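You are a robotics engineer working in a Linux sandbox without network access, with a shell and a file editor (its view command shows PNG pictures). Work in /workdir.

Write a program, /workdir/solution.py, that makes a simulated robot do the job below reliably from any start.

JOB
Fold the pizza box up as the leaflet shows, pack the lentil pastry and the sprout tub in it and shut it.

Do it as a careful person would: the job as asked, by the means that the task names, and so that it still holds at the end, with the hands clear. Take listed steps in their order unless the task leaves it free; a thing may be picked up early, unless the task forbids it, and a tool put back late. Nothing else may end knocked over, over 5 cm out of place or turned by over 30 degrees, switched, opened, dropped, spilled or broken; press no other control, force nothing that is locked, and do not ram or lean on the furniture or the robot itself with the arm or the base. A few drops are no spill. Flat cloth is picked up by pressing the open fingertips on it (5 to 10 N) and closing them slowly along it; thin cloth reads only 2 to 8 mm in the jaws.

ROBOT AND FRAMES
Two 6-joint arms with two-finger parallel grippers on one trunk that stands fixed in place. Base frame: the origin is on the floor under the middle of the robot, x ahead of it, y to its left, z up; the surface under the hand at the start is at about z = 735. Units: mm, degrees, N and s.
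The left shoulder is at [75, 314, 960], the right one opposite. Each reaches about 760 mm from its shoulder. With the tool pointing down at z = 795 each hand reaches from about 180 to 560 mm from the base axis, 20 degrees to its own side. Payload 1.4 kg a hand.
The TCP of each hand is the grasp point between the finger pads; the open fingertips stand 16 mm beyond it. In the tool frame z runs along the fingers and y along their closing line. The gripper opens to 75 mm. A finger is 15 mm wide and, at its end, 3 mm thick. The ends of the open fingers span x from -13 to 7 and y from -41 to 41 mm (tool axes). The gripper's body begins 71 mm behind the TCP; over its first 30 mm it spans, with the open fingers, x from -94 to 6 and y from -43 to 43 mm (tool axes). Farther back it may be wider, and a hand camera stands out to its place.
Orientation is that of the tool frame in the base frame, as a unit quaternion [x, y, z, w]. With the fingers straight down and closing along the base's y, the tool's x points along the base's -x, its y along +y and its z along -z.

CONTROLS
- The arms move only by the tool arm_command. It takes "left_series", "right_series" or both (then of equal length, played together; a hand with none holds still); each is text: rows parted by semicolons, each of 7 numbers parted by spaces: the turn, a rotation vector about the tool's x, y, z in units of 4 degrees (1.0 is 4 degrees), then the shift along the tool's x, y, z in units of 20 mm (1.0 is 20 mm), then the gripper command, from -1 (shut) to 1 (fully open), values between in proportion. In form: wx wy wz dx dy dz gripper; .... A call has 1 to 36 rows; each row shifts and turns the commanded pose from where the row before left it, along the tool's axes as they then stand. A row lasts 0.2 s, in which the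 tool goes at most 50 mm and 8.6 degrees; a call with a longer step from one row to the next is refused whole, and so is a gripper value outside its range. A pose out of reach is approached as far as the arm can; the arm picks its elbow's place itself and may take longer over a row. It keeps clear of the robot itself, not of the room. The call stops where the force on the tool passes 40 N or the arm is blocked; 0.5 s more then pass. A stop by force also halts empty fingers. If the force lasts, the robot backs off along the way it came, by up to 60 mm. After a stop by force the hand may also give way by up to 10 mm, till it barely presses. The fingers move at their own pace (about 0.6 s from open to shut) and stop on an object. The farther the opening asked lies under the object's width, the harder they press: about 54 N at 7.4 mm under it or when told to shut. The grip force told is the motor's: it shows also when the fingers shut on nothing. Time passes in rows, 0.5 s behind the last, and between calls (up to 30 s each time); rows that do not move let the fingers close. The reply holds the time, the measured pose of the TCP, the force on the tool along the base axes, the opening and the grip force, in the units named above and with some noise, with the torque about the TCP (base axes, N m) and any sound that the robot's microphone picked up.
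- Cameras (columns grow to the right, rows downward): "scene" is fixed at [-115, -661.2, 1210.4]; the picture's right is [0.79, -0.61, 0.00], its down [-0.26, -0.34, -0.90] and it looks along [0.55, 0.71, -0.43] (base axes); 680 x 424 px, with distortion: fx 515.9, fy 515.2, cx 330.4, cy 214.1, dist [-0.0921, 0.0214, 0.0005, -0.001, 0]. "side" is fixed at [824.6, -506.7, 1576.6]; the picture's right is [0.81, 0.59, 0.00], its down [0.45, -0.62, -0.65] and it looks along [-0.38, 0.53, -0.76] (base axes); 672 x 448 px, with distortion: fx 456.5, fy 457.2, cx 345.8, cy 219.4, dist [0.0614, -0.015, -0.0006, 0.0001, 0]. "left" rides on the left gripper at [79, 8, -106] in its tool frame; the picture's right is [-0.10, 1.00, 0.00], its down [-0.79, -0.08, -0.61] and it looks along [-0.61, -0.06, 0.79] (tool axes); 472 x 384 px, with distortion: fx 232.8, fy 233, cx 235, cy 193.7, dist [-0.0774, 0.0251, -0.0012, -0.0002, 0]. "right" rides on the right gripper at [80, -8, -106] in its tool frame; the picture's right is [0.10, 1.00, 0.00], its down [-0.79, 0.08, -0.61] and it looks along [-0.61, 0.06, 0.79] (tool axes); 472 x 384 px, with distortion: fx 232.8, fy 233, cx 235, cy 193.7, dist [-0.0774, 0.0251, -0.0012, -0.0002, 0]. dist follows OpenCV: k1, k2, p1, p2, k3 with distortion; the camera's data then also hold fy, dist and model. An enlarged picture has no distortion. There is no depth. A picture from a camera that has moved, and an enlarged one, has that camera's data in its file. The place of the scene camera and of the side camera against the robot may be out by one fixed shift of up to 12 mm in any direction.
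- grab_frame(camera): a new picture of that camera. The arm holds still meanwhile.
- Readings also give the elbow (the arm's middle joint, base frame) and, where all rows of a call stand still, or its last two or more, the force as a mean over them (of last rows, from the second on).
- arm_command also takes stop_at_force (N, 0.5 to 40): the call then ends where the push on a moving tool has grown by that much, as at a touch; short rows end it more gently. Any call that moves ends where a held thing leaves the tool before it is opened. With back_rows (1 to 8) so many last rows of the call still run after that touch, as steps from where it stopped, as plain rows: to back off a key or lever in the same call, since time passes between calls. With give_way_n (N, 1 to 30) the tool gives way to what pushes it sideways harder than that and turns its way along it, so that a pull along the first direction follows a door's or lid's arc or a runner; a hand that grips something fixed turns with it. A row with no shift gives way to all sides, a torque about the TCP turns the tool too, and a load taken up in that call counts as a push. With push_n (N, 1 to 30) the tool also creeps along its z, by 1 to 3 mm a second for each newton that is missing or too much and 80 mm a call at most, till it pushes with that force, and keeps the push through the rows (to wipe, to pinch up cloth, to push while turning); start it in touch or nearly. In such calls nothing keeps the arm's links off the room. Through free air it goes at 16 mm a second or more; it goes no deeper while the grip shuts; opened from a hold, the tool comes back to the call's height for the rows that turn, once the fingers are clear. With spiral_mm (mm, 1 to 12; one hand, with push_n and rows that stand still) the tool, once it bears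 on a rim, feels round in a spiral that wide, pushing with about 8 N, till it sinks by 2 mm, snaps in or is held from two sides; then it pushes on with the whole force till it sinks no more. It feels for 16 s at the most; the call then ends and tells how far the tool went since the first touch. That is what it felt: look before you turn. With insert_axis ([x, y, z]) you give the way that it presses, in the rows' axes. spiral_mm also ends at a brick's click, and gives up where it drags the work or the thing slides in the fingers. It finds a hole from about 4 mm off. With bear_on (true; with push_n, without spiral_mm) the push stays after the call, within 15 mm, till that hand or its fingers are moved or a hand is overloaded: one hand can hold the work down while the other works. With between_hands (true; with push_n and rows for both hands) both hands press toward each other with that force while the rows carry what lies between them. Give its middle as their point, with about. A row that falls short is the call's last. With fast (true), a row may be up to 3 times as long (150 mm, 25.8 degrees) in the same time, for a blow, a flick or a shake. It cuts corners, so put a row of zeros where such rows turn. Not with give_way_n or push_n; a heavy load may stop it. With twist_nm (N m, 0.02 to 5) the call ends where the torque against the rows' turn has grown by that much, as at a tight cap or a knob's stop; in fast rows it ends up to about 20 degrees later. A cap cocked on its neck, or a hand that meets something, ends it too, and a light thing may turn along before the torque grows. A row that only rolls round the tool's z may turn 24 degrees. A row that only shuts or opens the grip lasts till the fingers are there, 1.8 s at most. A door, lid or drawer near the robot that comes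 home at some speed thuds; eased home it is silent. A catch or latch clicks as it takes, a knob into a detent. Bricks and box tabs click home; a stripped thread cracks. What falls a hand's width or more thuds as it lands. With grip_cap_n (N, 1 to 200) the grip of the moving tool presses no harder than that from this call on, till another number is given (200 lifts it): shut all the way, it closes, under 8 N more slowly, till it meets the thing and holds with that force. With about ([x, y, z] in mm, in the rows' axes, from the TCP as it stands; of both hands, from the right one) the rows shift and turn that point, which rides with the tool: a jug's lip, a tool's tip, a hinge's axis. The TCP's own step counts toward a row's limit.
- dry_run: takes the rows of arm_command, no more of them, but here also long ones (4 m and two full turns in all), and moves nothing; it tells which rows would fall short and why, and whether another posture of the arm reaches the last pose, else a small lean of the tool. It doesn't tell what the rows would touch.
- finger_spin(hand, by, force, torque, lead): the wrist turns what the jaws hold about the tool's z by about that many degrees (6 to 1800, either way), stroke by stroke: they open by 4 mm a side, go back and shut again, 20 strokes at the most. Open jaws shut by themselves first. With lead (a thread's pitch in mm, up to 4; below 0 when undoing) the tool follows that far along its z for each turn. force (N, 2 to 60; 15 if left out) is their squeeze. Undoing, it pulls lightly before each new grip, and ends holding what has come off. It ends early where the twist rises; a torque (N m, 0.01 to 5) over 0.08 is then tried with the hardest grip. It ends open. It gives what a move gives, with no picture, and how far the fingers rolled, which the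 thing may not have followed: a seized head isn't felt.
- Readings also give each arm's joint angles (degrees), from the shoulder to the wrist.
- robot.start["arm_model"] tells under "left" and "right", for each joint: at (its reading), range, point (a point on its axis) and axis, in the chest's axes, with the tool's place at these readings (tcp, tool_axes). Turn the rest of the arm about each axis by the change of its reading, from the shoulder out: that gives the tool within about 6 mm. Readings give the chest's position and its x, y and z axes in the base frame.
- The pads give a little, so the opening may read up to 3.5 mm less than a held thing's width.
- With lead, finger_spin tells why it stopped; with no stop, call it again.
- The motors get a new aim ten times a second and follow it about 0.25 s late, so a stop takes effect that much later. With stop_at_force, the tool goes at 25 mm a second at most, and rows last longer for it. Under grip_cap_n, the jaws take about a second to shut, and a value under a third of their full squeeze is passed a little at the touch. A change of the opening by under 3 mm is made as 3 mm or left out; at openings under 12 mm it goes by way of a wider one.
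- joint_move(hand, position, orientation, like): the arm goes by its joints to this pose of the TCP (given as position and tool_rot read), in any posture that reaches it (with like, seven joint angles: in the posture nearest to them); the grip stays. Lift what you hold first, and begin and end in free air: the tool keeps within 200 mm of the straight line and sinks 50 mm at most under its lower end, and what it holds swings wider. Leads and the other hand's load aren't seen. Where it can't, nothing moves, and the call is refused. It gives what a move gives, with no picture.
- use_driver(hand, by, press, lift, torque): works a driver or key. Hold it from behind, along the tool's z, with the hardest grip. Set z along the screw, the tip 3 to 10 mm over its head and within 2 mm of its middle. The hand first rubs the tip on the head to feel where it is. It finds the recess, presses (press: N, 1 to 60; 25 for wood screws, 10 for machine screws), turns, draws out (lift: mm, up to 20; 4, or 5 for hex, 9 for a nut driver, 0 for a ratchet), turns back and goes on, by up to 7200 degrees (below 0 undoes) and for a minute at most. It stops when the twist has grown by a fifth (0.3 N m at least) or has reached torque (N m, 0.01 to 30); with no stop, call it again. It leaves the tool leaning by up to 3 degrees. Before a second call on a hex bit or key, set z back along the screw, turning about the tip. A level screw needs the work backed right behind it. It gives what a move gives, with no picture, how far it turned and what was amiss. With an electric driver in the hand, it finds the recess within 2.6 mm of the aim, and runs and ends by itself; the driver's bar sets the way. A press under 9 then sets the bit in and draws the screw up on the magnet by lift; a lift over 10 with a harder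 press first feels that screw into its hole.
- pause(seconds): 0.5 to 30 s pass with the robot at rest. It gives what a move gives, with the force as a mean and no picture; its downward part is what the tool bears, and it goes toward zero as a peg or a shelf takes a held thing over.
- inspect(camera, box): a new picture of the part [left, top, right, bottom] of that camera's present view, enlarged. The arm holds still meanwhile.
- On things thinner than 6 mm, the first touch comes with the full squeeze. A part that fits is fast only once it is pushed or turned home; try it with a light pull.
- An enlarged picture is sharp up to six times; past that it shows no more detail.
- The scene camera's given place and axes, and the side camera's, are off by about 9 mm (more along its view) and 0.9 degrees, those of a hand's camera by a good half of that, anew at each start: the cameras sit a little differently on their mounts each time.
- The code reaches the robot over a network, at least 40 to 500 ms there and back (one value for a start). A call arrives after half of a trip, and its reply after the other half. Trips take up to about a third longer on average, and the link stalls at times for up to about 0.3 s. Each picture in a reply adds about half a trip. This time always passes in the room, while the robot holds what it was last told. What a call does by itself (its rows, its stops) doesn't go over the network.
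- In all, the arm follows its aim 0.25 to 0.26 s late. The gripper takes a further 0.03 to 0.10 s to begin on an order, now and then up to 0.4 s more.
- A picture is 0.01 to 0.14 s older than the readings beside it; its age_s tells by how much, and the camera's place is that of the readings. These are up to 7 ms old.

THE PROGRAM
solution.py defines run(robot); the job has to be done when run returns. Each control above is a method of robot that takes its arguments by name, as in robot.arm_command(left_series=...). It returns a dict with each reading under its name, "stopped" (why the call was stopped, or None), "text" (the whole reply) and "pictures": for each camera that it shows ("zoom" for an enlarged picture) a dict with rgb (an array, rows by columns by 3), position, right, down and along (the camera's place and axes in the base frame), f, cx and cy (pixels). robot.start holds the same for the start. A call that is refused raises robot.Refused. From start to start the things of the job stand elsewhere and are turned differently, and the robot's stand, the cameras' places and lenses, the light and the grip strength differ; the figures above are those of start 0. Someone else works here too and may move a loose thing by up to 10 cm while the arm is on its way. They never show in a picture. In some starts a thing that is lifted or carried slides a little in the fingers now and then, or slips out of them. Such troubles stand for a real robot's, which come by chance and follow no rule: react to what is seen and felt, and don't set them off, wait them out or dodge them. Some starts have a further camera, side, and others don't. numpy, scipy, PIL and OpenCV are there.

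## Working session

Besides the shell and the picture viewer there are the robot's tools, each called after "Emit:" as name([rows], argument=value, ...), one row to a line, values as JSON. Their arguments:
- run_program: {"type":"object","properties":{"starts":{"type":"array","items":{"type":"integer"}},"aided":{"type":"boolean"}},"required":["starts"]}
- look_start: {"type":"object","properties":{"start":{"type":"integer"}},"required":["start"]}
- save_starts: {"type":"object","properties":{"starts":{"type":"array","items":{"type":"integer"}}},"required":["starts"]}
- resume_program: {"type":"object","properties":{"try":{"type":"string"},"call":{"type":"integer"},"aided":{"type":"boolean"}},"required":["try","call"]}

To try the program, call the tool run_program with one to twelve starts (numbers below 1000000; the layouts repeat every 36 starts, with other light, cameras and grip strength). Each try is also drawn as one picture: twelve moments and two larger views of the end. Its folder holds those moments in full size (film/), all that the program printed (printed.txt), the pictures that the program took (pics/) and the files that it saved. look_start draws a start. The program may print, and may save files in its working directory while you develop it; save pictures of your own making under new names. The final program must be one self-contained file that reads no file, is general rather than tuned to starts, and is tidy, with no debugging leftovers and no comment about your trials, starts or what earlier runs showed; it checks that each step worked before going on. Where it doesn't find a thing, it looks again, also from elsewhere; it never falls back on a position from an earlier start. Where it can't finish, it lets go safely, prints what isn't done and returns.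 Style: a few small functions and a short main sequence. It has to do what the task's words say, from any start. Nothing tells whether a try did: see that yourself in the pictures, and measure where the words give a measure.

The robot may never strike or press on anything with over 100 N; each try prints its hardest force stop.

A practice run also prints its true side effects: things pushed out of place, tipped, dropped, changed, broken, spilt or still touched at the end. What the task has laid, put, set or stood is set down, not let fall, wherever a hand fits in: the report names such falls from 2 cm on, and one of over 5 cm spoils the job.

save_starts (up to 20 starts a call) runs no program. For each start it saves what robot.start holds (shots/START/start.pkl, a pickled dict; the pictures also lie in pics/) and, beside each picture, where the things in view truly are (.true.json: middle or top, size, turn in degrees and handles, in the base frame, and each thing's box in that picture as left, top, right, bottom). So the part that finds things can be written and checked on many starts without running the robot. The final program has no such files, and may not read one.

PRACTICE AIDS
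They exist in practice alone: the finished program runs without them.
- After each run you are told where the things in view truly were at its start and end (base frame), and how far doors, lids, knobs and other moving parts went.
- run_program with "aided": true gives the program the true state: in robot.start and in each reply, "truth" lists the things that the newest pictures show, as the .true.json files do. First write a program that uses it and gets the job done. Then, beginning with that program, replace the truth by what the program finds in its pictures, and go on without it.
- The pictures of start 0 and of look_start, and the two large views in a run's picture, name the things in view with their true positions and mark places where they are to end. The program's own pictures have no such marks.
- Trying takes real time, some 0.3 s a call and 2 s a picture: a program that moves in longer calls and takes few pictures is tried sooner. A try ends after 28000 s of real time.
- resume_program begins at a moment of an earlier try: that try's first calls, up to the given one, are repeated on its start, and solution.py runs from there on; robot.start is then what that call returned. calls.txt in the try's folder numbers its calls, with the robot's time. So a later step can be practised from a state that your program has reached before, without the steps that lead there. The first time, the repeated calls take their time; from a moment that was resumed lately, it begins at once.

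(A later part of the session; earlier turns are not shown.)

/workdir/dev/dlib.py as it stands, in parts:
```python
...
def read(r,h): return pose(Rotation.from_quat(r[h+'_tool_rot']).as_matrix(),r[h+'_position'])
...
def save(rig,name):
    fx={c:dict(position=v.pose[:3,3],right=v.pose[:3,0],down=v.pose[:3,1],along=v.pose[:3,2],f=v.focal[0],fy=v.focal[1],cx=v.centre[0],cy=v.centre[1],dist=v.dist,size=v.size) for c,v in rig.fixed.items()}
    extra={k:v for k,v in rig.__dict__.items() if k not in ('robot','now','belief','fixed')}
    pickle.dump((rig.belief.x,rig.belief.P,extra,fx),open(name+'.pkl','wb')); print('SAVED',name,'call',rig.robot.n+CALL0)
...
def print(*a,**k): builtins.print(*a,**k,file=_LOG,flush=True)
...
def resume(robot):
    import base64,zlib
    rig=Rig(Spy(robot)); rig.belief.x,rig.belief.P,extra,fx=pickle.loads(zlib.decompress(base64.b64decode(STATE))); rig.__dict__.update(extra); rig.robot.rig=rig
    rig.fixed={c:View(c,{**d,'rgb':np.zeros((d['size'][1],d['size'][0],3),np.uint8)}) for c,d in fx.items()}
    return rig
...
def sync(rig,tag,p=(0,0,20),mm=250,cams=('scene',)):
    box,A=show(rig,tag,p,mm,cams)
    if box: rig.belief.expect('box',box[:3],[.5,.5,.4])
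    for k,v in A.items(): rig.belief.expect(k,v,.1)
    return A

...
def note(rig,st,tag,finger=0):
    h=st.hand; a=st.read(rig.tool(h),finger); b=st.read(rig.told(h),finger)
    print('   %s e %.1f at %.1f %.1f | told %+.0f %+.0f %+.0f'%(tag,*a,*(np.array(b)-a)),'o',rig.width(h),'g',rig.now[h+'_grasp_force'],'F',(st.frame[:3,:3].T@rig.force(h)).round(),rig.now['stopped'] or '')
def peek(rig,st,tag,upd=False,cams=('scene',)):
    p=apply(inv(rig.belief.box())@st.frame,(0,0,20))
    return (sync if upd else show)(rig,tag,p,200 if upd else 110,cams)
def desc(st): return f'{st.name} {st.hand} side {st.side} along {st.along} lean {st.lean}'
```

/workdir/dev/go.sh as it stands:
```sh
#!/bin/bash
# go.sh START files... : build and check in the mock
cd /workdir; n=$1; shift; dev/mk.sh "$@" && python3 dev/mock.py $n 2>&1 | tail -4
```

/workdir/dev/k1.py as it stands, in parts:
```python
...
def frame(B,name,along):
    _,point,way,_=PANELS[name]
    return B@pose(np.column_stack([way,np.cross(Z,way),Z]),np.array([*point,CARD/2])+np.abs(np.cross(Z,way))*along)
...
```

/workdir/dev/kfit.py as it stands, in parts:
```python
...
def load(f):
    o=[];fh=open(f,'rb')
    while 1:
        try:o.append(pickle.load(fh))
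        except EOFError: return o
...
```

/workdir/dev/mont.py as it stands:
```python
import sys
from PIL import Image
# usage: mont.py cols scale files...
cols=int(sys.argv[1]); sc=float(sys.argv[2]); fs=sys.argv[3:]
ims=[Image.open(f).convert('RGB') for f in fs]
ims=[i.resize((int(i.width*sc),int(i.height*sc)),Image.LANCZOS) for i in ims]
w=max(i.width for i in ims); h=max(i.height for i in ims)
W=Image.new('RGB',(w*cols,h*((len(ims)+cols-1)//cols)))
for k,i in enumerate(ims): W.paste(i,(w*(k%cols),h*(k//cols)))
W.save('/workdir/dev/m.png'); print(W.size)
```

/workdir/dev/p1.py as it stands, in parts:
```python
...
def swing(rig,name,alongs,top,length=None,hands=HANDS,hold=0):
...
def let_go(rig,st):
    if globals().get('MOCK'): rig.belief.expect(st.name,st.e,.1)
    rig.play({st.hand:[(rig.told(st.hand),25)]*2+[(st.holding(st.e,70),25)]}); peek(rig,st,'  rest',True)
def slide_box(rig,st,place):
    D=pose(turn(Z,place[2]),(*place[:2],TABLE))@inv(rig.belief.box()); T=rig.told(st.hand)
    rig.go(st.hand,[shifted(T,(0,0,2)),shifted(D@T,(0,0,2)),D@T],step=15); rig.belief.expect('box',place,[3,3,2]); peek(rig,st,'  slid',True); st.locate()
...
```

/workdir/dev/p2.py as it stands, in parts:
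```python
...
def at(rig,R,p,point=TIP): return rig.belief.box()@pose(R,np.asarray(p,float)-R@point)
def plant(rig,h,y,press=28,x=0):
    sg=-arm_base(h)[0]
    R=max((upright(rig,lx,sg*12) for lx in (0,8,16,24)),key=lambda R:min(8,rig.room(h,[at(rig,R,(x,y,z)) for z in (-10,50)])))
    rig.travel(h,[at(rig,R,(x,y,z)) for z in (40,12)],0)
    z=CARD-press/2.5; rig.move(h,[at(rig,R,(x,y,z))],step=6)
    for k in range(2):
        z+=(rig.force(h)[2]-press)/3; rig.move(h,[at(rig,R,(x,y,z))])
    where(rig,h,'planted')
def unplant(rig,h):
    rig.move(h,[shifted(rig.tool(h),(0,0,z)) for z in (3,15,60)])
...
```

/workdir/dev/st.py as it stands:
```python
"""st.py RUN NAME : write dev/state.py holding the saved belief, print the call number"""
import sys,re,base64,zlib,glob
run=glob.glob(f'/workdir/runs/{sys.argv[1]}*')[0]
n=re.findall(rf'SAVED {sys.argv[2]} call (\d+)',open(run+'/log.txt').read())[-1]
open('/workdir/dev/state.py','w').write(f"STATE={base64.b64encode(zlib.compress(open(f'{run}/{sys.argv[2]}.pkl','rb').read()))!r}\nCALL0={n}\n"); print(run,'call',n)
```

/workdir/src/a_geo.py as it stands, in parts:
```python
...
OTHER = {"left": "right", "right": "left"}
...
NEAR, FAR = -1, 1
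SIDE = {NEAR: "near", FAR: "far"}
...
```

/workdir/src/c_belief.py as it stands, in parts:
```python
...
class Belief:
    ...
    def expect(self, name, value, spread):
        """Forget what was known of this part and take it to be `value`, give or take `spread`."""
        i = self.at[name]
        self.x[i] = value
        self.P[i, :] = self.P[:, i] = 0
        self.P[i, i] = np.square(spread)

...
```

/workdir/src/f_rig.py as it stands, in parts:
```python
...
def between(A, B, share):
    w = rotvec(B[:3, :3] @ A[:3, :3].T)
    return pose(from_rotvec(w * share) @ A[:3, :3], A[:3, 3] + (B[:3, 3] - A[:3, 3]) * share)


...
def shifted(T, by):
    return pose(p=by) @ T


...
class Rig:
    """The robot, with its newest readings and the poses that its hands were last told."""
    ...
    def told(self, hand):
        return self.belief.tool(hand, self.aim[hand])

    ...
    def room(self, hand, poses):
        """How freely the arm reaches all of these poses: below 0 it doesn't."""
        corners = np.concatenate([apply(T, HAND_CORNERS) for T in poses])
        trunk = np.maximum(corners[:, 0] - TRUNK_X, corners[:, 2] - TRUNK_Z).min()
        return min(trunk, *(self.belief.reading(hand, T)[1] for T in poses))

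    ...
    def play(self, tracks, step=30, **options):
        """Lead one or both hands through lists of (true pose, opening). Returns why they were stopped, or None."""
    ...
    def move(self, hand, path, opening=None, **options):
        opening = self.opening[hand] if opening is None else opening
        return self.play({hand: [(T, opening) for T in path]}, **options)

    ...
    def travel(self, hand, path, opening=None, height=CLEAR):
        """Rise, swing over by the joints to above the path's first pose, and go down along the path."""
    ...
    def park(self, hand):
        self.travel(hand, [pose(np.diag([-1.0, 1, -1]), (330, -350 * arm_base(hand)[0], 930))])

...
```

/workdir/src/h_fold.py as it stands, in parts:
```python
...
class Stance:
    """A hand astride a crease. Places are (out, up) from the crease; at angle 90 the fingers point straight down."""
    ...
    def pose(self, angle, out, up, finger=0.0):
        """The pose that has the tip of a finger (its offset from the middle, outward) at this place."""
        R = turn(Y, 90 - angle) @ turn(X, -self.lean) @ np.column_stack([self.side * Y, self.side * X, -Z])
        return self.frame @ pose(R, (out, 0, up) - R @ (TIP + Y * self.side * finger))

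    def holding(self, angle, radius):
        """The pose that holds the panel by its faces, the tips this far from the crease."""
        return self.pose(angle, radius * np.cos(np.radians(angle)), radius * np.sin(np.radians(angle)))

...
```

```bash
cd /workdir; cat src/d_vision.py src/e_fit.py dev/mock.py dev/mk.sh; cat runs/034_start32/log.txt | cut -c1-200
```

```text
# ---------------------------------------------------------------- pictures

class View:
    """One picture with its camera's data."""

    def __init__(self, name, picture):
        self.name = name
        self.rgb = cv2.GaussianBlur(picture["rgb"].astype(np.float32), (0, 0), 0.7)
        self.size = np.array(self.rgb.shape[1::-1])
        axes = np.column_stack([picture[k] for k in ("right", "down", "along")])
        self.pose = pose(Rotation.from_matrix(axes).as_matrix(), picture["position"])
        self.focal = np.array([picture["f"], picture.get("fy", picture["f"])])
        self.centre = np.array([picture["cx"], picture["cy"]])
        self.dist = np.array(picture.get("dist", np.zeros(5)), float)

    def pixels(self, points):
        """Where points, given in the camera's frame, fall in the picture."""
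        n = points[..., :2] / np.maximum(points[..., 2:], 1e-3)
        x, y = n[..., :1], n[..., 1:]
        r2 = np.minimum(x * x + y * y, 3.0)
        k1, k2, p1, p2, k3 = self.dist
        skew = np.concatenate([2 * p1 * x * y + p2 * (r2 + 2 * x * x), p1 * (r2 + 2 * y * y) + 2 * p2 * x * y], -1)
        return (n * (1 + k1 * r2 + k2 * r2 ** 2 + k3 * r2 ** 3) + skew) * self.focal + self.centre

    def shows(self, points, border=3):
        uv = self.pixels(points)
        return (points[..., 2] > 15) & (uv >= border).all(-1) & (uv < self.size - border).all(-1)

    def colours(self, uv):
        uv = uv.astype(np.float32)
        return cv2.remap(self.rgb, uv[..., 0], uv[..., 1], cv2.INTER_LINEAR, borderMode=cv2.BORDER_REPLICATE)


def outline_samples(step=5.0):
    """Points along the cut edges of the blank: panel, place, outward way."""
    outlines = [np.float32(panel[3]) for panel in PANELS.values()]
    found = []
    for k, outline in enumerate(outlines):
        for a, b in zip(outline, np.roll(outline, -1, 0)):
            out = np.sign(cv2.contourArea(outline, True)) * unit(b - a)[::-1] * (1, -1)
            count = int(np.linalg.norm(b - a) / step)
            for p in (a + (b - a) * (i + 0.5) / count for i in range(count)):
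                if all(cv2.pointPolygonTest(o, tuple(map(float, p + out)), False) < 0 for o in outlines):
                    found.append((k, *p, *out))
    for x in np.r_[-63:-30:5, 33:66:5]:
        found += [(0, x, 82.3, 0, 1), (0, x, 87.0, 0, -1)]
    found = np.array(found)
    return found[:, 0].astype(int), found[:, 1:3], found[:, 3:]


EDGE_PANEL, EDGE_POINT, EDGE_OUT = outline_samples()


# ---------------------------------------------------------------- fitting the box to a picture

FINGERTIPS = np.array([[5.7, -40.0, 16.5], [5.7, 40.0, 16.5]])
HULLS = [cv2.convexHull(np.float32(panel[3]))[:, 0].astype(float) for panel in PANELS.values()]


def lineage(name):
    return [] if name == "base" else [name] + lineage(PANELS[name][0])


CARRIES = np.array([[crease in lineage(name) for crease in CREASES] for name in PANELS])


def card_hits(poses, eye, points):
    """For each panel and each ray from the eye through a point: how far along the ray (1 is the point) they meet."""
    hits = np.full((len(poses), len(points)), np.inf)
    for k, (T, hull) in enumerate(zip(poses, HULLS)):
        a, b = apply(inv(T), eye), apply(inv(T), points)
        share = (CARD / 2 - a[2]) / (b[:, 2] - a[2] + 1e-9)
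        p = a[:2] + share[:, None] * (b[:, :2] - a[:2])
        sides, to = np.roll(hull, -1, 0) - hull, p[:, None] - hull
        inside = (sides[:, 0] * to[..., 1] - sides[:, 1] * to[..., 0] >= 0).all(1)
        hits[k, inside & (share > 0)] = share[inside & (share > 0)]
    return hits


def edge_points(belief, view):
    """The card's edge points in the camera's frame, with their outward ways, and which of them are in view."""
    poses = np.array(list(panel_poses(belief.angles()).values()))
    seen = inv(belief.camera(view)) @ belief.box()
    eye = inv(seen)[:3, 3]
    T = poses[EDGE_PANEL]
    normal, out = T[:, :3, 2], np.einsum("nij,nj->ni", T[:, :3, :2], EDGE_OUT)
    middle = np.einsum("nij,nj->ni", T[:, :3, :2], EDGE_POINT) + T[:, :3, 3] + normal * CARD / 2
    points = middle + normal * np.sign(((eye - middle) * normal).sum(1, keepdims=True)) * CARD / 2
    hits = card_hits(poses, eye, points)
    hits[EDGE_PANEL, np.arange(len(points))] = np.inf
    free = (hits.min(0) > 1) & view.shows(apply(seen, points))
    return poses, seen, points, out, np.cross(out, normal), free


def fit_box(belief, view, reach=(24, 24, 16, 12, 8, 5, 3, 3)):
    """Correct the belief so that the card's edges lie on those of the picture."""
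    x0, P0 = belief.x.copy(), belief.P.copy()
    parts = ["box"] + [name for name in belief.at if name.startswith(view.name)]
    miss, J, step, i = np.zeros(0), np.zeros((0, len(x0))), np.zeros(len(x0)), np.zeros(0, int)
    for far in reach:
        poses, seen, points, out, along, free = edge_points(belief, view)
        if free.sum() < 10:
            break
        i = np.flatnonzero(free)
        uv = view.pixels(apply(seen, points[i]))
        slope = np.stack([view.pixels(apply(seen, points[i] + d * 0.01)) - uv for d in np.eye(3)], -1) / 0.01
        across = unit(np.einsum("nij,nj->ni", slope, along[i]))[:, ::-1] * (1, -1)
        across *= np.sign((np.einsum("nij,nj->ni", slope, out[i]) * across).sum(1, keepdims=True))
        pull = np.einsum("ni,nij->nj", across, slope)
        offsets = np.arange(-far - 1, far + 1.01, 0.5)
        colour = view.colours(uv[:, None] + across[:, None] * offsets[:, None])
        blue = colour[..., 2]
        score = (blue[:, :-4] - blue[:, 4:]) / (blue[:, :-4] + 20)
        black = colour.max(-1) < 45
        wide = cv2.dilate(cv2.erode(black.astype(np.uint8), np.ones((1, min(13, 2 * far)))), np.ones((1, 25)))
        score[wide[:, 2:-2] > 0] = 0
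        offsets = offsets[2:-2]
        k = np.clip(np.argmax(score * np.exp(-0.5 * (offsets / far) ** 2), 1), 1, len(offsets) - 2)
        a, b, c = (score[np.arange(len(i)), k + d] for d in (-1, 0, 1))
        miss = offsets[k] + 0.5 * np.clip(0.5 * (a - c) / np.minimum(a - 2 * b + c, -1e-6), -1, 1)
        good = b > 0.12

        def moved():
            D = inv(seen) @ inv(belief.camera(view)) @ belief.box()
            return np.r_[D[:3, 3], np.radians(rotvec(D[:3, :3]))]

        J = np.c_[pull, np.cross(points[i], pull)] @ belief.slopes(moved, parts)
        for j, name in enumerate(CREASES):
            _, point, way, _ = PANELS[name]
            swing = np.cross(poses[j + 1, :3, :3] @ np.cross(way, Z), points[i] - apply(poses[j + 1], (*point, CARD / 2)))
            J[:, belief.at[name][0]] = np.radians((swing * pull).sum(1)) * CARRIES[EDGE_PANEL[i], j]
        J, miss, i = J[good], miss[good], i[good]
        miss, step = miss + J @ (belief.x - x0), belief.x - x0
        for round_ in range(10):
            left = miss - J @ step
            weight = 1 / (1 + (left / max(0.7, far * 0.6 * 0.75 ** round_)) ** 2) ** 2 / max(1.5, far) ** 2
            P = np.linalg.solve(np.eye(len(x0)) + P0 @ (J.T * weight) @ J, P0)
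            step = P @ J.T @ (weight * miss)
        belief.x, belief.P = x0 + step, (P + P.T) / 2
    return np.abs(miss - J @ step), i


def fingertip(view, near, half):
    """The top of the dark finger that stands near this pixel, or None."""
    corner = np.maximum(np.round(near).astype(int) - half, 0)
    patch = view.rgb[corner[1]:corner[1] + 2 * half, corner[0]:corner[0] + 2 * half].mean(-1)
    dark, light = np.percentile(patch, 5), np.median(patch[:half // 2])
    blobs = cv2.connectedComponents(np.uint8(patch < (dark + light) / 2))[1]
    finger = np.bincount(blobs[-1], minlength=2)[1:].argmax() + 1
    rows, columns = np.nonzero(blobs == finger)
    if light < dark + 35 or len(rows) < 20 or rows.min() == 0:
        return None
    return corner + (columns[rows < rows.min() + half / 12].mean(), rows.min() - 0.5)


def find_mount(belief, hand, views):
    """Learn how the hand's camera sits from where these pictures show the open fingertips."""
    def expected():
        return views[0].pixels(apply(inv(belief.mount(hand)), FINGERTIPS)).ravel()

    found = [[fingertip(view, near, 60) for view in views] for near in expected().reshape(2, 2)]
    found = [[tip for tip in tips if tip is not None] for tips in found]
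    if not all(found):
        return False
    tips = [sorted(tips, key=lambda tip: tip[1])[len(tips) // 2] for tips in found]
    belief.correct(belief.slopes(expected, [hand + " mount"]), np.ravel(tips) - expected(), 1.0)
    return True
"""kinematic mock: python3 dev/mock.py START  (runs solution.py; pictures are blank)"""
import sys,os,pickle,json,glob,runpy,numpy as np
from scipy.spatial.transform import Rotation as Rot
class Mock:
    class Refused(Exception): pass
    def __init__(s,n,G,start=None):
        s.G=G; s.start=start or pickle.load(open(f'/workdir/shots/{n}/start.pkl','rb'))
        if start is None: s.start['truth']=[t for f in glob.glob(f'/workdir/shots/{n}/pics/*.true.json') for t in json.load(open(f))['things']]
        s.first=pickle.load(open(f'/workdir/shots/{n}/start.pkl','rb'))
        s.T={h:G['tool_pose'](s.start,h) for h in ('left','right')}; s.o={h:75. for h in s.T}; s.n=0; s.t=0; s.trace=[]
    def reply(s):
        r=dict(stopped=None,text='',pictures={},t=s.t,truth=[])
        for h,T in s.T.items():
            r[h+'_position']=T[:3,3].tolist(); r[h+'_tool_rot']=Rot.from_matrix(T[:3,:3]).as_quat().tolist(); r[h+'_force']=[0,0,0]; r[h+'_moment']=[0,0,0]; r[h+'_opening']=max(s.o[h],2.2); r[h+'_grasp_force']=0
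        return r
    def arm_command(s,left_series=None,right_series=None,**kw):
        s.n+=1
        S={h:[list(map(float,r.split())) for r in t.split(';')] for h,t in (('left',left_series),('right',right_series)) if t}
        assert len({len(v) for v in S.values()})==1
        n=len(list(S.values())[0]); assert n<=36; s.t+=n*.2+.7
        for i in range(n):
            for h,R in S.items():
                r=np.array(R[i]); assert abs(r[6])<=1 and np.linalg.norm(r[:3])*4<=8.6 and np.linalg.norm(r[3:6])*20<=50,r
                s.T[h]=s.T[h]@s.G['pose'](s.G['from_rotvec'](r[:3]*4),r[3:6]*20); s.o[h]=(r[6]+1)*37.5
            s.trace.append((s.n,dict(s.T),dict(s.o)))
        return s.reply()
    def dry_run(s,**kw): s.n+=1; return dict(text='every row is in reach',stopped=None)
    def pause(s,seconds): s.n+=1; s.t+=seconds; return s.reply()
    def pic(s,c):
        p=dict(s.first['pictures'][c]); p['rgb']=np.full_like(p['rgb'],128)
        if c in s.T:
            C=s.T[c]@s.G['MOUNT'][c]; p.update(position=C[:3,3],right=C[:3,0],down=C[:3,1],along=C[:3,2])
        return p
    def grab_frame(s,camera): s.n+=1; return dict(pictures={camera:s.pic(camera)},text='',stopped=None,truth=[])
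    def inspect(s,camera,box): s.n+=1; return dict(pictures={'zoom':s.pic(camera)},text='',stopped=None,truth=[])
if __name__=='__main__':
    os.makedirs('/tmp/mock',exist_ok=True); os.chdir('/tmp/mock')
    G=runpy.run_path('/workdir/solution.py'); G['run'].__globals__['MOCK']=True
    m=Mock(int(sys.argv[1]),G)
    if 'STATE' in G:
        import zlib,base64
        m.start['truth']=[]; ex=pickle.loads(zlib.decompress(base64.b64decode(G['STATE'])))[2]; m.T=dict(ex['aim']); m.o=dict(ex['opening']); m.start.update({k:v for k,v in m.reply().items() if k not in('truth','pictures')})
    if 1: G['run'](m); print('mock ok',m.n,'calls',round(m.t),'s')
#!/bin/bash
# mk.sh experiment.py : library + experiment -> solution.py
cd /workdir; cat src/[a-y]_*.py dev/dlib.py "$@" > solution.py; python3 -m py_compile solution.py
start [396, -94, -11, 737, 0] {'far': 81, 'near': 77}
   planted right tip [ -1.8 -49.5  -1.7] told [ -0.  -50.  -12.5] F [ 0.8 -6.5 28.4] open 0.0  
ear near front ear left room 22
   pushed left tip [-88.7 104.1  26.2] told [-64.5  56.6  24. ] F [ 4.3 10.9 12.6] open 0.0  
  top [396, -93, -11, 739, 1] {'near front ear': 16, 'front': -6, 'near': 115, 'top': 3, 'far': 81, 'inner': 3}
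  rest [396, -93, -11, 736, 0] {'near front ear': 4, 'far': 81, 'near': 81}
ear far front ear left room 29
   pushed left tip [74.1 58.2 27.3] told [53.8 51.8 24. ] F [-1.6  3.2  3. ] open 0.0  
  top [395, -93, -11, 736, 0] {'far': 126, 'near': 81, 'near front ear': 4}
  rest [394, -91, -10, 736, 0] {'far front ear': 4, 'far': 83, 'near': 81, 'near front ear': 4}
SAVED fe call 205
   planted left tip [-1.5 48.6 -2.2] told [ -0.   50.  -16.8] F [ 3.5  4.1 22.8] open 0.0  
ear near back ear right room 18
   pushed right tip [-66.6 -59.8  22.9] told [-67.5 -57.3  24. ] F [-0.2 -0.7  1.1] open 0.0  
  top [393, -91, -10, 736, 0] {'near back ear': 143, 'near': 83, 'far': 83, 'far front ear': 4, 'near front ear': 4}
  rest [393, -91, -10, 736, 0] {'near back ear': 73, 'far': 83, 'far front ear': 4, 'near': 75, 'near front ear': 4}
ear far back ear right room 28
   pushed right tip [ 40.1 -61.5  21.8] told [ 40.2 -52.7  24. ] F [-4.8 -4.   3.5] open 0.0  
  top [393, -92, -10, 736, 0] {'far back ear': 150, 'far': 92, 'far front ear': 4, 'near': 75, 'near front ear': 4, 'near back ear': 73}
  rest [393, -92, -10, 736, 0] {'far back ear': 76, 'far': 78, 'far front ear': 4, 'near': 75, 'near front ear': 4, 'near back ear': 73}
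end [393, -92, -10, 736, 0] {'near back ear': 73, 'far back ear': 76, 'near': 75, 'far': 78, 'near front ear': 4}
SAVED ears call 243
```

View /workdir/start0/pics/000_side.png

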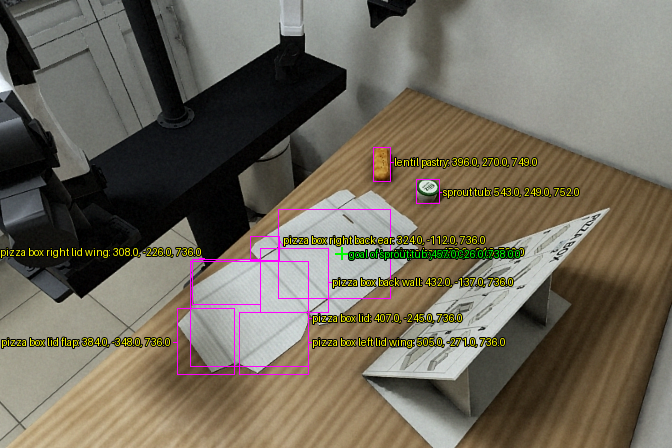

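```bash
cd /workdir; ls runs/034_start32 runs/034_start32/pics | head -60; grep -n "force" runs/034_start32/spy.txt | cut -c1-260 | head; cat runs/034_start32/printed.txt | tail -30 | cut -c1-250
```

```text
runs/034_start32:
calls.txt
ears.pkl
fe.pkl
film
film.png
log.txt
pics
printed.txt
raw.pkl
solution.py
spy.txt

runs/034_start32/pics:
206_zoom.json
206_zoom.png
207_zoom.json
207_zoom.png
208_zoom.json
208_zoom.png
221_zoom.json
221_zoom.png
222_zoom.json
222_zoom.png
225_zoom.json
225_zoom.png
226_zoom.json
226_zoom.png
232_zoom.json
232_zoom.png
233_zoom.json
233_zoom.png
235_zoom.json
235_zoom.png
236_zoom.json
236_zoom.png
255_zoom.json
255_zoom.png
256_zoom.json
256_zoom.png
258_zoom.json
258_zoom.png
259_zoom.json
259_zoom.png
268_zoom.json
268_zoom.png
269_zoom.json
269_zoom.png
271_zoom.json
271_zoom.png
272_zoom.json
272_zoom.png
281_zoom.json
281_zoom.png
282_zoom.json
282_zoom.png
```

```bash
cd /workdir; python3 dev/mont.py 2 0.8 runs/034_start32/pics/{221,222,232,233,281,282}_zoom.png; cut -c1-220 runs/034_start32/spy.txt | sed -n 8,32p; cat runs/034_start32/calls.txt | tail -5
```

```text
(1088, 1074)
8 arm_command {'right_series': 1} 258.1 [('r', [386.4, -147.9, 750.2], [-0.4, -6.5, 28.4], 0.0)] ['stops so far: 2, the hardest at 40 N']
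9 arm_command {'left_series': 1} 259.0 [('l', [336.9, 349.8, 935.4], [-0.5, -0.2, -0.7], 74.9)] ['stops so far: 2, the hardest at 40 N']
10 arm_command {'left_series': 12} 262.0 [('l', [281.6, 40.2, 825.0], [-1.9, 1.1, 1.5], 0.0)] ['stops so far: 2, the hardest at 40 N']
11 arm_command {'left_series': 1} 262.8 [('l', [279.5, 39.7, 824.2], [1.2, 0.1, 0.7], 0.0)] ['stops so far: 2, the hardest at 40 N']
12 arm_command {'left_series': 5} 264.4 [('l', [281.5, 39.2, 780.3], [-0.8, -0.3, 1.0], 0.0)] ['stops so far: 2, the hardest at 40 N']
13 arm_command {'left_series': 16} 268.2 [('l', [328.3, 14.5, 780.8], [6.3, 9.9, 12.6], 0.0)] ['stops so far: 2, the hardest at 40 N']
14 inspect {'camera': 'scene', 'box': [236, 188, 355, 263]} None [] 
15 inspect {'camera': 'side', 'box': [274, 202, 382, 270]} None [] 
16 arm_command {'left_series': 11} 271.2 [('l', [336.1, 15.0, 829.8], [-0.1, -1.2, -1.7], 0.0)] ['stops so far: 2, the hardest at 40 N']
17 inspect {'camera': 'scene', 'box': [162, 165, 435, 337]} None [] 
18 inspect {'camera': 'side', 'box': [252, 177, 484, 323]} None [] 
19 arm_command {'left_series': 2} 272.5 [('l', [336.5, 14.9, 873.5], [2.6, -1.7, -1.7], 0.0)] ['stops so far: 2, the hardest at 40 N']
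20 arm_command {'left_series': 10} 275.1 [('l', [528.8, -10.2, 830.7], [1.4, -0.9, 1.8], 0.0)] ['stops so far: 2, the hardest at 40 N']
21 arm_command {'left_series': 1} 275.9 [('l', [531.9, -10.1, 826.9], [-8.1, 5.1, 0.0], 0.0)] ['stops so far: 2, the hardest at 40 N']
22 arm_command {'left_series': 5} 277.5 [('l', [533.7, -9.9, 782.7], [-1.5, 0.0, 2.6], 0.0)] ['stops so far: 2, the hardest at 40 N']
23 arm_command {'left_series': 19} 281.9 [('l', [469.6, -58.6, 786.5], [-1.0, 3.5, 3.0], 0.0)] ['stops so far: 2, the hardest at 40 N']
24 inspect {'camera': 'scene', 'box': [285, 200, 411, 280]} None [] 
25 inspect {'camera': 'side', 'box': [324, 189, 429, 255]} None [] 
26 arm_command {'left_series': 10} 284.8 [('l', [474.5, -10.2, 829.2], [1.7, 0.1, -2.2], 0.0)] ['stops so far: 2, the hardest at 40 N']
27 inspect {'camera': 'scene', 'box': [162, 165, 435, 336]} None [] 
28 inspect {'camera': 'side', 'box': [252, 177, 484, 323]} None [] 
29 arm_command {'right_series': 4} 286.4 [('r', [385.6, -146.0, 807.1], [-0.4, 0.4, -2.8], 0.0)] ['stops so far: 2, the hardest at 40 N']
30 arm_command {'right_series': 3} 287.6 [('r', [385.2, -147.0, 867.9], [-0.7, 0.4, -1.4], 0.0)] ['stops so far: 2, the hardest at 40 N']
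31 arm_command {'right_series': 9} 289.9 [('r', [331.7, -348.8, 929.1], [1.8, -0.5, 0.6], 0.0)] ['stops so far: 2, the hardest at 40 N']
32 arm_command {'right_series': 1} 290.8 [('r', [335.7, -349.0, 932.4], [-1.9, 1.1, -1.0], 0.0)] ['stops so far: 2, the hardest at 40 N']
239 335.2 s arm_command
240 339.8 s arm_command
241 340.6 s arm_command
242 340.7 s inspect
243 340.8 s inspect
```

View /workdir/dev/m.png

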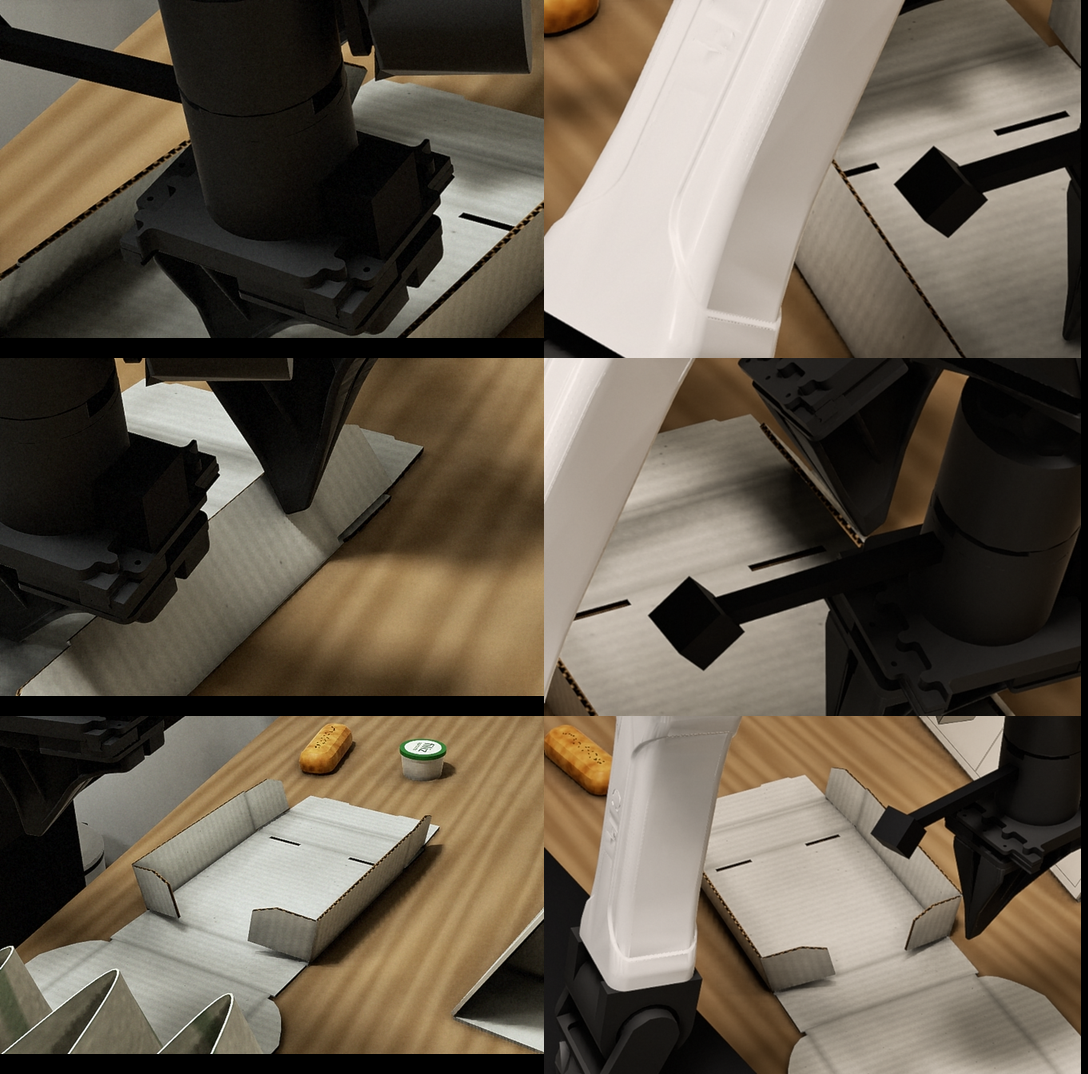

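```bash
cd /workdir; cat > dev/p3.py <<'EOF'
def roll_ear(rig,h,s,e,top=152):
    name=f"{SIDE[s]} {'front' if e>0 else 'back'} ear"; th=rig.belief[name][0]; r=35; depth=16
    def merit(st,e0):
        return min(8,rig.room(h,[st.holding(a,r) for a in (e0,60,105,top)]))-abs(abs(st.lean)-90)/20-(e0-th)/10
    st,e0=max(((Stance(rig.belief,name,h,side,s*(132.7-depth),-s*e*lean),th+more) for side in (1,-1) for lean in (60,75,90,105) for more in (0,10,20,30)),key=lambda c:merit(*c))
    print('ear',desc(st),'e0 %.0f'%e0,'room %.0f'%rig.room(h,[st.holding(a,r) for a in (e0,60,105,top)]))
    up=st.frame[:3,1]*np.sign(st.frame[2,1])
    T=st.pose(e0,r*np.cos(np.radians(th)),r*np.sin(np.radians(th)))
    rig.travel(h,[shifted(T,up*40),T],36)
    rig.play({h:[(T,20),(between(T,st.holding(e0,r),.5),8),(st.holding(e0,r),0),(st.holding(e0,r),0)]}); note(rig,st,'gripped')
    rig.move(h,[st.holding(a,r) for a in np.linspace(e0,top,16)]); note(rig,st,'top'); peek(rig,st,'  top',cams=('scene','side'))
    back=.62*(top-16)
    rig.move(h,[st.holding(a,r) for a in np.linspace(top,back,8)]); T=rig.told(h)
    rig.play({h:[(T,20),(T,20),(shifted(T,up*40),20)]}); peek(rig,st,'  rest',True,('scene','side'))
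EOF
cat > dev/e18.py <<'EOF'
def run(robot):
    rig=resume(robot); sync(rig,'start',cams=('scene','side'))
    plant(rig,'right',-55,lean=20)
    for s in (NEAR,FAR): roll_ear(rig,'left',s,1)
    rig.park('left'); unplant(rig,'right'); rig.park('right'); sync(rig,'end',cams=('scene','side')); save(rig,'ears')
EOF
sed -i 's/def plant(rig,h,y,press=28,x=0):/def plant(rig,h,y,press=28,x=0,lean=12):/; s/upright(rig,lx,sg\*12) for lx in (0,8,16,24)/upright(rig,lx,sg*lean) for lx in (0,8,16,24)/' dev/p2.py
python3 dev/st.py 034 ears; dev/go.sh 32 dev/state.py dev/p1.py dev/p2.py dev/p3.py dev/e18.py; cat /tmp/mock/log.txt | cut -c1-150
```

```text
/workdir/runs/034_start32 call 243
    ~~~~~~~^^^^^^^^^^^^^^^^^^^^^^^^^^^^^^^^^^^^^^^^^^^^^^^^^^
  File "/workdir/solution.py", line 518, in go
    raise Trouble(f"the {hand} hand did not get where it has to go")
<run_path>.Trouble: the left hand did not get where it has to go
start None {}
   planted right tip [  0.  -55.  -27.1] told [  0.  -55.  -27.1] F [0. 0. 0.] open 2.2  
ear near front ear left side 1 along -116.69999999999999 lean 75 e0 4 room 9
   gripped e 4.2 at 34.9 2.6 | told +0 +0 -0 o 2.2 g 0 F [0. 0. 0.] 
   top e 152.0 at -30.9 16.4 | told +0 +0 -0 o 2.2 g 0 F [0. 0. 0.] 
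  top None {}
  rest None {}
ear far front ear left side 1 along 116.69999999999999 lean -75 e0 4 room -47
```

```bash
cd /workdir; cat dev/lay2.py; python3 - <<'EOF'
import json,glob
for n in range(36):
    T={}
    for f in glob.glob(f'shots/{n}/pics/*.true.json'):
        for t in json.load(open(f))['things']: T[t['name']]=t
    b=T['pizza box']; o=[k for k in T if not k.startswith('pizza box')]
    print(n,[round(v) for v in b['centre'][:2]],round(b['yaw']%360-180),[(k[:7],[round(v) for v in T[k].get('centre',T[k].get('top',[0,0]))[:2]]) for k in o],'side' if glob.glob(f'shots/{n}/pics/*side.png') else '')
EOF
```

```text
import json,glob,numpy as np,cv2
exec(''.join(open(f).read() for f in sorted(glob.glob('/workdir/src/[a-b]_*.py'))))
tiles=[]
for n in range(36):
    T={t['name']:t for f in glob.glob(f'/workdir/shots/{n}/pics/*.true.json') for t in json.load(open(f))['things']}
    im=np.full((200,170,3),255,np.uint8); px=lambda P: np.int32(np.c_[np.array(P)[:,0]-50,450-np.array(P)[:,1]]/5.6+.5)*1
    b=T['pizza box']; B=pose(turn(Z,b['yaw']-180),(*b['centre'][:2],0))
    for k,p in PANELS.items(): cv2.polylines(im,[px(apply(B,np.c_[p[3],np.zeros(len(p[3]))]))],True,(120,120,120))
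    for k,t in T.items():
        if k.startswith('pizza box') and 'leaflet' not in k or 'goal' in k: continue
        if 'size' not in t or 'centre' not in t: continue
        s=np.array(t['size'][:2])/2; P=apply(pose(turn(Z,t['yaw']),t['centre']),[(x*s[0],y*s[1],0) for x,y in((1,1),(1,-1),(-1,-1),(-1,1))])
        cv2.polylines(im,[px(P)],True,{'l':(0,120,255),'s':(0,160,0)}.get(k[0],(255,0,0)))
    for y in (300,-300): cv2.circle(im,tuple(px([(60,y)])[0]),3,0,-1)
    cv2.line(im,tuple(px([(400,450)])[0]),tuple(px([(400,-660)])[0]),(220,220,255)); cv2.line(im,tuple(px([(50,0)])[0]),tuple(px([(1000,0)])[0]),(220,220,255))
    cv2.putText(im,str(n),(3,12),0,.4,0); im[-1]=0; im[:,-1]=0; tiles.append(im)
    if n==0: print({k:(v.get('centre'),v.get('size')) for k,v in T.items() if not k.startswith('pizza box') or 'leaflet' in k})
cv2.imwrite('/workdir/dev/m.png',np.vstack([np.hstack(tiles[i:i+9]) for i in range(0,36,9)]))
0 [458, -24] -13 [('lentil ', [396, 270]), ('sprout ', [543, 249])] side
1 [508, -192] -3 [('lentil ', [459, 140]), ('sprout ', [558, 76])] side
2 [405, -171] -7 [('lentil ', [358, 93]), ('sprout ', [460, 123])] side
3 [443, -20] 3 [('lentil ', [318, 246]), ('sprout ', [475, 250])] side
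4 [452, -78] -1 [('lentil ', [352, 186]), ('sprout ', [504, 222])] side
5 [515, -180] -2 [('lentil ', [402, 122]), ('sprout ', [571, 140])] side
6 [447, -69] -11 [('lentil ', [358, 202]), ('sprout ', [471, 216])] side
7 [469, -141] -19 [('lentil ', [380, 144]), ('sprout ', [513, 114])] side
8 [459, -26] -3 [('lentil ', [419, 259]), ('sprout ', [550, 248])] side
9 [395, -236] 10 [('lentil ', [271, 89]), ('sprout ', [446, 68])] side
10 [408, -42] 9 [('lentil ', [320, 252]), ('sprout ', [474, 246])] side
11 [462, -93] -5 [('lentil ', [353, 211]), ('sprout ', [520, 181])] side
12 [501, -88] 12 [('lentil ', [429, 225]), ('sprout ', [601, 161])] side
13 [473, -244] -6 [('lentil ', [352, 35]), ('sprout ', [543, 70])] side
14 [383, -71] 13 [('lentil ', [280, 239]), ('sprout ', [401, 179])] side
15 [456, -83] -8 [('lentil ', [394, 227]), ('sprout ', [535, 170])] side
16 [442, -81] 11 [('lentil ', [351, 235]), ('sprout ', [500, 196])] side
17 [444, -94] 12 [('lentil ', [324, 207]), ('sprout ', [452, 178])] side
18 [476, -174] 9 [('lentil ', [404, 85]), ('sprout ', [531, 89])] side
19 [367, -239] 1 [('lentil ', [269, 35]), ('sprout ', [400, 64])] side
20 [457, -226] -2 [('lentil ', [359, 34]), ('sprout ', [544, 46])] side
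21 [474, -83] -20 [('lentil ', [417, 220]), ('sprout ', [547, 221])] side
22 [409, -186] -3 [('lentil ', [306, 124]), ('sprout ', [458, 75])] side
23 [477, -187] 2 [('lentil ', [409, 91]), ('sprout ', [557, 119])] side
24 [463, -129] -18 [('lentil ', [360, 138]), ('sprout ', [531, 177])] side
25 [452, -132] 2 [('lentil ', [371, 158]), ('sprout ', [511, 155])] side
26 [457, -185] 6 [('lentil ', [350, 91]), ('sprout ', [520, 124])] side
27 [489, -32] 2 [('lentil ', [365, 288]), ('sprout ', [501, 264])] side
28 [421, -85] 7 [('lentil ', [318, 221]), ('sprout ', [486, 199])] side
29 [430, -190] 2 [('lentil ', [318, 91]), ('sprout ', [461, 95])] side
30 [457, -28] -2 [('lentil ', [409, 275]), ('sprout ', [533, 253])] side
31 [528, -180] -9 [('lentil ', [453, 108]), ('sprout ', [574, 137])] side
32 [417, -25] -5 [('lentil ', [325, 228]), ('sprout ', [452, 219])] side
33 [432, -132] -3 [('lentil ', [343, 158]), ('sprout ', [462, 161])] side
34 [409, -45] 8 [('lentil ', [351, 260]), ('sprout ', [454, 251])] side
35 [425, -177] 7 [('lentil ', [335, 87]), ('sprout ', [467, 125])] side
```

```bash
cd /workdir; cat > dev/reach1.py <<'EOF'
import glob,pickle
exec(''.join(open(f).read() for f in sorted(glob.glob('/workdir/src/[a-y]_*.py'))))
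class R: start=pickle.load(open('/workdir/shots/32/start.pkl','rb'))
rig=Rig(R); b=rig.belief
for x in (365,390):
  for yaw in (-10,0,10):
    for y in (-130,-100,-70,-40):
        b.expect('box',(x,y,yaw),1); b.expect('near',86,1); b.expect('far',86,1); out=[]
        for s,e,h in ((NEAR,1,'left'),(FAR,1,'left'),(NEAR,-1,'right'),(FAR,-1,'right')):
            name=f"{SIDE[s]} {'front' if e>0 else 'back'} ear"
            c=[(min(12,rig.room(h,[st.holding(a,35) for a in (e0,60,105,150)]))-abs(lean-90)/20-e0/10,side,lean,e0) for side in (1,-1) for lean in (60,75,90) for st in [Stance(b,name,h,side,s*116.7,-s*e*lean)] for e0 in (0,15,30)]
            out.append('%4.0f %2d %d %2d'%max(c))
        print(x,y,yaw,' | '.join(out))
EOF
python3 dev/reach1.py
```

```text
365 -130 -10    9  1 90 30 |  -28  1 75  0 |   11 -1 75  0 |   12 -1 90  0
365 -100 -10   10  1 90 15 |  -11  1 75  0 |   11 -1 75  0 |   12 -1 90  0
365 -70 -10   10  1 90 15 |    5  1 75  0 |   10 -1 75 15 |   12 -1 90  0
365 -40 -10   11  1 75  0 |   11  1 90  0 |   10 -1 75 15 |   12 -1 90  0
365 -130 0    7  1 90 30 |  -12  1 90  0 |   12 -1 90  0 |   12 -1 90  0
365 -100 0    9  1 90 30 |    3  1 90  0 |   12 -1 90  0 |   12 -1 90  0
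365 -70 0    9  1 90 30 |   12  1 90  0 |   11 -1 75  0 |   12 -1 90  0
365 -40 0   10  1 75 15 |   12  1 90  0 |   11 -1 75  0 |   12 -1 90  0
365 -130 10   -8  1 90 30 |    7  1 90  0 |   12 -1 90  0 |   12 -1 90  0
365 -100 10    2  1 75 30 |   12  1 90  0 |   12 -1 90  0 |   12 -1 90  0
365 -70 10    6  1 75 30 |   12  1 90  0 |   12 -1 90  0 |   12 -1 90  0
365 -40 10    8  1 75 30 |   12  1 90  0 |   12 -1 90  0 |   12 -1 90  0
390 -130 -10    9  1 90 15 |  -42  1 75  0 |   12 -1 90  0 |   12 -1 90  0
390 -100 -10   10  1 90 15 |  -25  1 75  0 |   11 -1 75  0 |   12 -1 90  0
390 -70 -10   10  1 90 15 |   -9  1 75  0 |   10 -1 90 15 |   12 -1 90  0
390 -40 -10   11  1 75  0 |    5  1 75  0 |   10 -1 75 15 |   12 -1 90  0
390 -130 0    9  1 90 30 |  -27  1 90  0 |   12 -1 90  0 |   12 -1 90  0
390 -100 0    9  1 90 30 |  -13  1 90  0 |   12 -1 90  0 |   12 -1 90  0
390 -70 0    9  1 90 30 |    1  1 75  0 |   12 -1 90  0 |   12 -1 90  0
390 -40 0   10  1 75 15 |   12  1 90  0 |   11 -1 75  0 |   12 -1 90  0
390 -130 10   -5  1 90 30 |   -8  1 90  0 |   12 -1 90  0 |   12 -1 90  0
390 -100 10   -2  1 90 30 |    6  1 90  0 |   12 -1 90  0 |   12 -1 90  0
390 -70 10    7  1 75 30 |   12  1 90  0 |   12 -1 90  0 |   12 -1 90  0
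390 -40 10    8  1 75 30 |   12  1 90  0 |   12 -1 90  0 |   12 -1 90  0
```

```bash
cd /workdir; cat > dev/e18.py <<'EOF'
def run(robot):
    rig=resume(robot); sync(rig,'start',cams=('scene','side'))
    st=swing(rig,'far',(-50,-25),142,hands=('right',)); slide_box(rig,st,(370,-62,3)); let_go(rig,st); save(rig,'slid')
    for e,holder in ((1,'right'),(-1,'left')):
        plant(rig,holder,-55*e,lean=20)
        for s in (NEAR,FAR): roll_ear(rig,OTHER[holder],s,e)
        unplant(rig,holder); rig.park(holder)
    rig.park('right'); sync(rig,'end',cams=('scene','side')); save(rig,'ears')
EOF
python3 - <<'EOF'
s=open('/workdir/dev/p3.py').read()
s=s.replace("    def merit(st,e0):","    rig.belief.expect(SIDE[s],85,5)\n    def merit(st,e0):")
open('/workdir/dev/p3.py','w').write(s)
EOF
python3 dev/st.py 033 far; dev/go.sh 32 dev/state.py dev/p1.py dev/p2.py dev/p3.py dev/e18.py; grep -E "^(ear|swing)" /tmp/mock/log.txt | cut -c1-150
```

```text
/workdir/runs/033_start32 call 173
mock ok 80 calls 141 s
swing far right side -1 along -50 lean -10 from 81 room [25, 41, 38]
ear near front ear left side 1 along -116.69999999999999 lean 75 e0 19 room 9
ear far front ear left side 1 along 116.69999999999999 lean -90 e0 -1 room 20
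ear near back ear right side -1 along -116.69999999999999 lean -90 e0 -1 room 14
ear far back ear right side -1 along 116.69999999999999 lean 90 e0 -1 room 25
```

Emit:
resume_program(try="033_start32", call=173, aided=true)

```text
start 32: the program ran to its end; ended at 396 s after 88 calls; force stops 1, the hardest at 40 N; side effects: none; picture: runs/035_start32/film.png
truly, at the start (base frame, mm): pizza box middle [417.0, -25.0, 736.0], turned 175.0 degrees; lentil pastry middle [325.0, 228.0, 749.0], turned -87.0 degrees; pizza box inside top [417.0, -26.0, 738.0], turned 175.0 degrees; sprout tub middle [452.0, 219.0, 752.0], turned -93.0 degrees; pizza box right back ear middle [297.0, -129.0, 736.0], turned to 0.0 degrees (shut 90.0, open 0.0); pizza box right side middle [307.0, -14.0, 736.0], turned to 0.0 degrees (shut 90.0, open 0.0); pizza box back wall middle [407.0, -140.0, 736.0], turned to -0.0 degrees (shut 90.0, open 0.0); pizza box right lid wing middle [296.0, -244.0, 736.0], turned to 0.0 degrees (shut 90.0, open 0.0); pizza box right front ear middle [318.0, 102.0, 736.0], turned to -0.0 degrees (shut 90.0, open 0.0); pizza box inner wall middle [433.0, 145.0, 736.0], turned to 0.0 degrees (shut 90.0, open 0.0); pizza box lid middle [396.0, -250.0, 736.0], turned to 0.0 degrees (shut 90.0, open 0.0); pizza box front wall middle [428.0, 91.0, 736.0], turned to -0.0 degrees (shut 90.0, open 0.0); pizza box wall top middle [431.0, 118.0, 736.0], turned to -0.0 degrees (shut 90.0, open 0.0); pizza box left back ear middle [517.0, -150.0, 736.0], turned to 0.0 degrees (shut 90.0, open 0.0); pizza box left side middle [528.0, -35.0, 736.0], turned to 0.0 degrees (shut 90.0, open 0.0); pizza box left lid wing middle [496.0, -263.0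, 736.0], turned to 0.0 degrees (shut 90.0, open 0.0)
truly, at the end (base frame, mm): pizza box middle [370.0, -61.0, 736.0], turned -177.0 degrees; lentil pastry middle [325.0, 228.0, 749.0], turned -87.0 degrees; pizza box inside top [370.0, -63.0, 738.0], turned -177.0 degrees; sprout tub middle [452.0, 219.0, 752.0], turned -93.0 degrees; pizza box lid flap middle [388.0, -393.0, 736.0], turned to 0.0 degrees (shut 90.0, open 0.0); pizza box right lid wing middle [282.0, -296.0, 737.0], turned to 0.2 degrees (shut 90.0, open 0.0); pizza box lid middle [382.0, -287.0, 736.0], turned to -0.0 degrees (shut 90.0, open 0.0); pizza box left lid wing middle [483.0, -285.0, 737.0], turned to 0.4 degrees (shut 90.0, open 0.0); pizza box right back ear middle [311.0, -158.0, 764.0], turned to 78.9 degrees (shut 90.0, open 0.0); pizza box back wall middle [376.0, -177.0, 736.0], turned to 0.0 degrees (shut 90.0, open 0.0); pizza box left back ear middle [438.0, -151.0, 763.0], turned to 79.5 degrees (shut 90.0, open 0.0); pizza box inner wall middle [361.0, 109.0, 737.0], turned to 0.0 degrees (shut 90.0, open 0.0); pizza box wall top middle [363.0, 82.0, 737.0], turned to 0.1 degrees (shut 90.0, open 0.0); pizza box right side middle [280.0, -66.0, 760.0], turned to 81.2 degrees (shut 90.0, open 0.0); pizza box right front ear middle [299.0, 39.0, 764.0], turned to 58.9 degrees (shut 90.0, open 0.0); pizza box front wall middle [364.0, 54.0, 737.0], turned to 0.1 degrees (shut 90.0, open 0.0)
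truly, parts that move: pizza box right back ear turns from 90 (shut) to 0 (open) degrees: 0 at the start, -1.1 to 150.9 on the way, 78.9 at the end; pizza box right side turns from 90 (shut) to 0 (open) degrees: 0 at the start, 0 to 85.5 on the way, 81.2 at the end; pizza box back wall turns from 90 (shut) to 0 (open) degrees: -0 at the start, -0.2 to 0.5 on the way, 0 at the end; pizza box right lid wing turns from 90 (shut) to 0 (open) degrees: 0 at the start, 0 to 0.2 on the way, 0.2 at the end; pizza box right front ear turns from 90 (shut) to 0 (open) degrees: -0 at the start, -1.1 to 124.3 on the way, 58.9 at the end; pizza box inner wall turns from 90 (shut) to 0 (open) degrees: 0 at the start, 0 to 0 on the way, 0 at the end; pizza box lid turns from 90 (shut) to 0 (open) degrees: 0 at the start, -0.2 to 0.1 on the way, -0 at the end; pizza box front wall turns from 90 (shut) to 0 (open) degrees: -0 at the start, -0.3 to 0.2 on the way, 0.1 at the end
```

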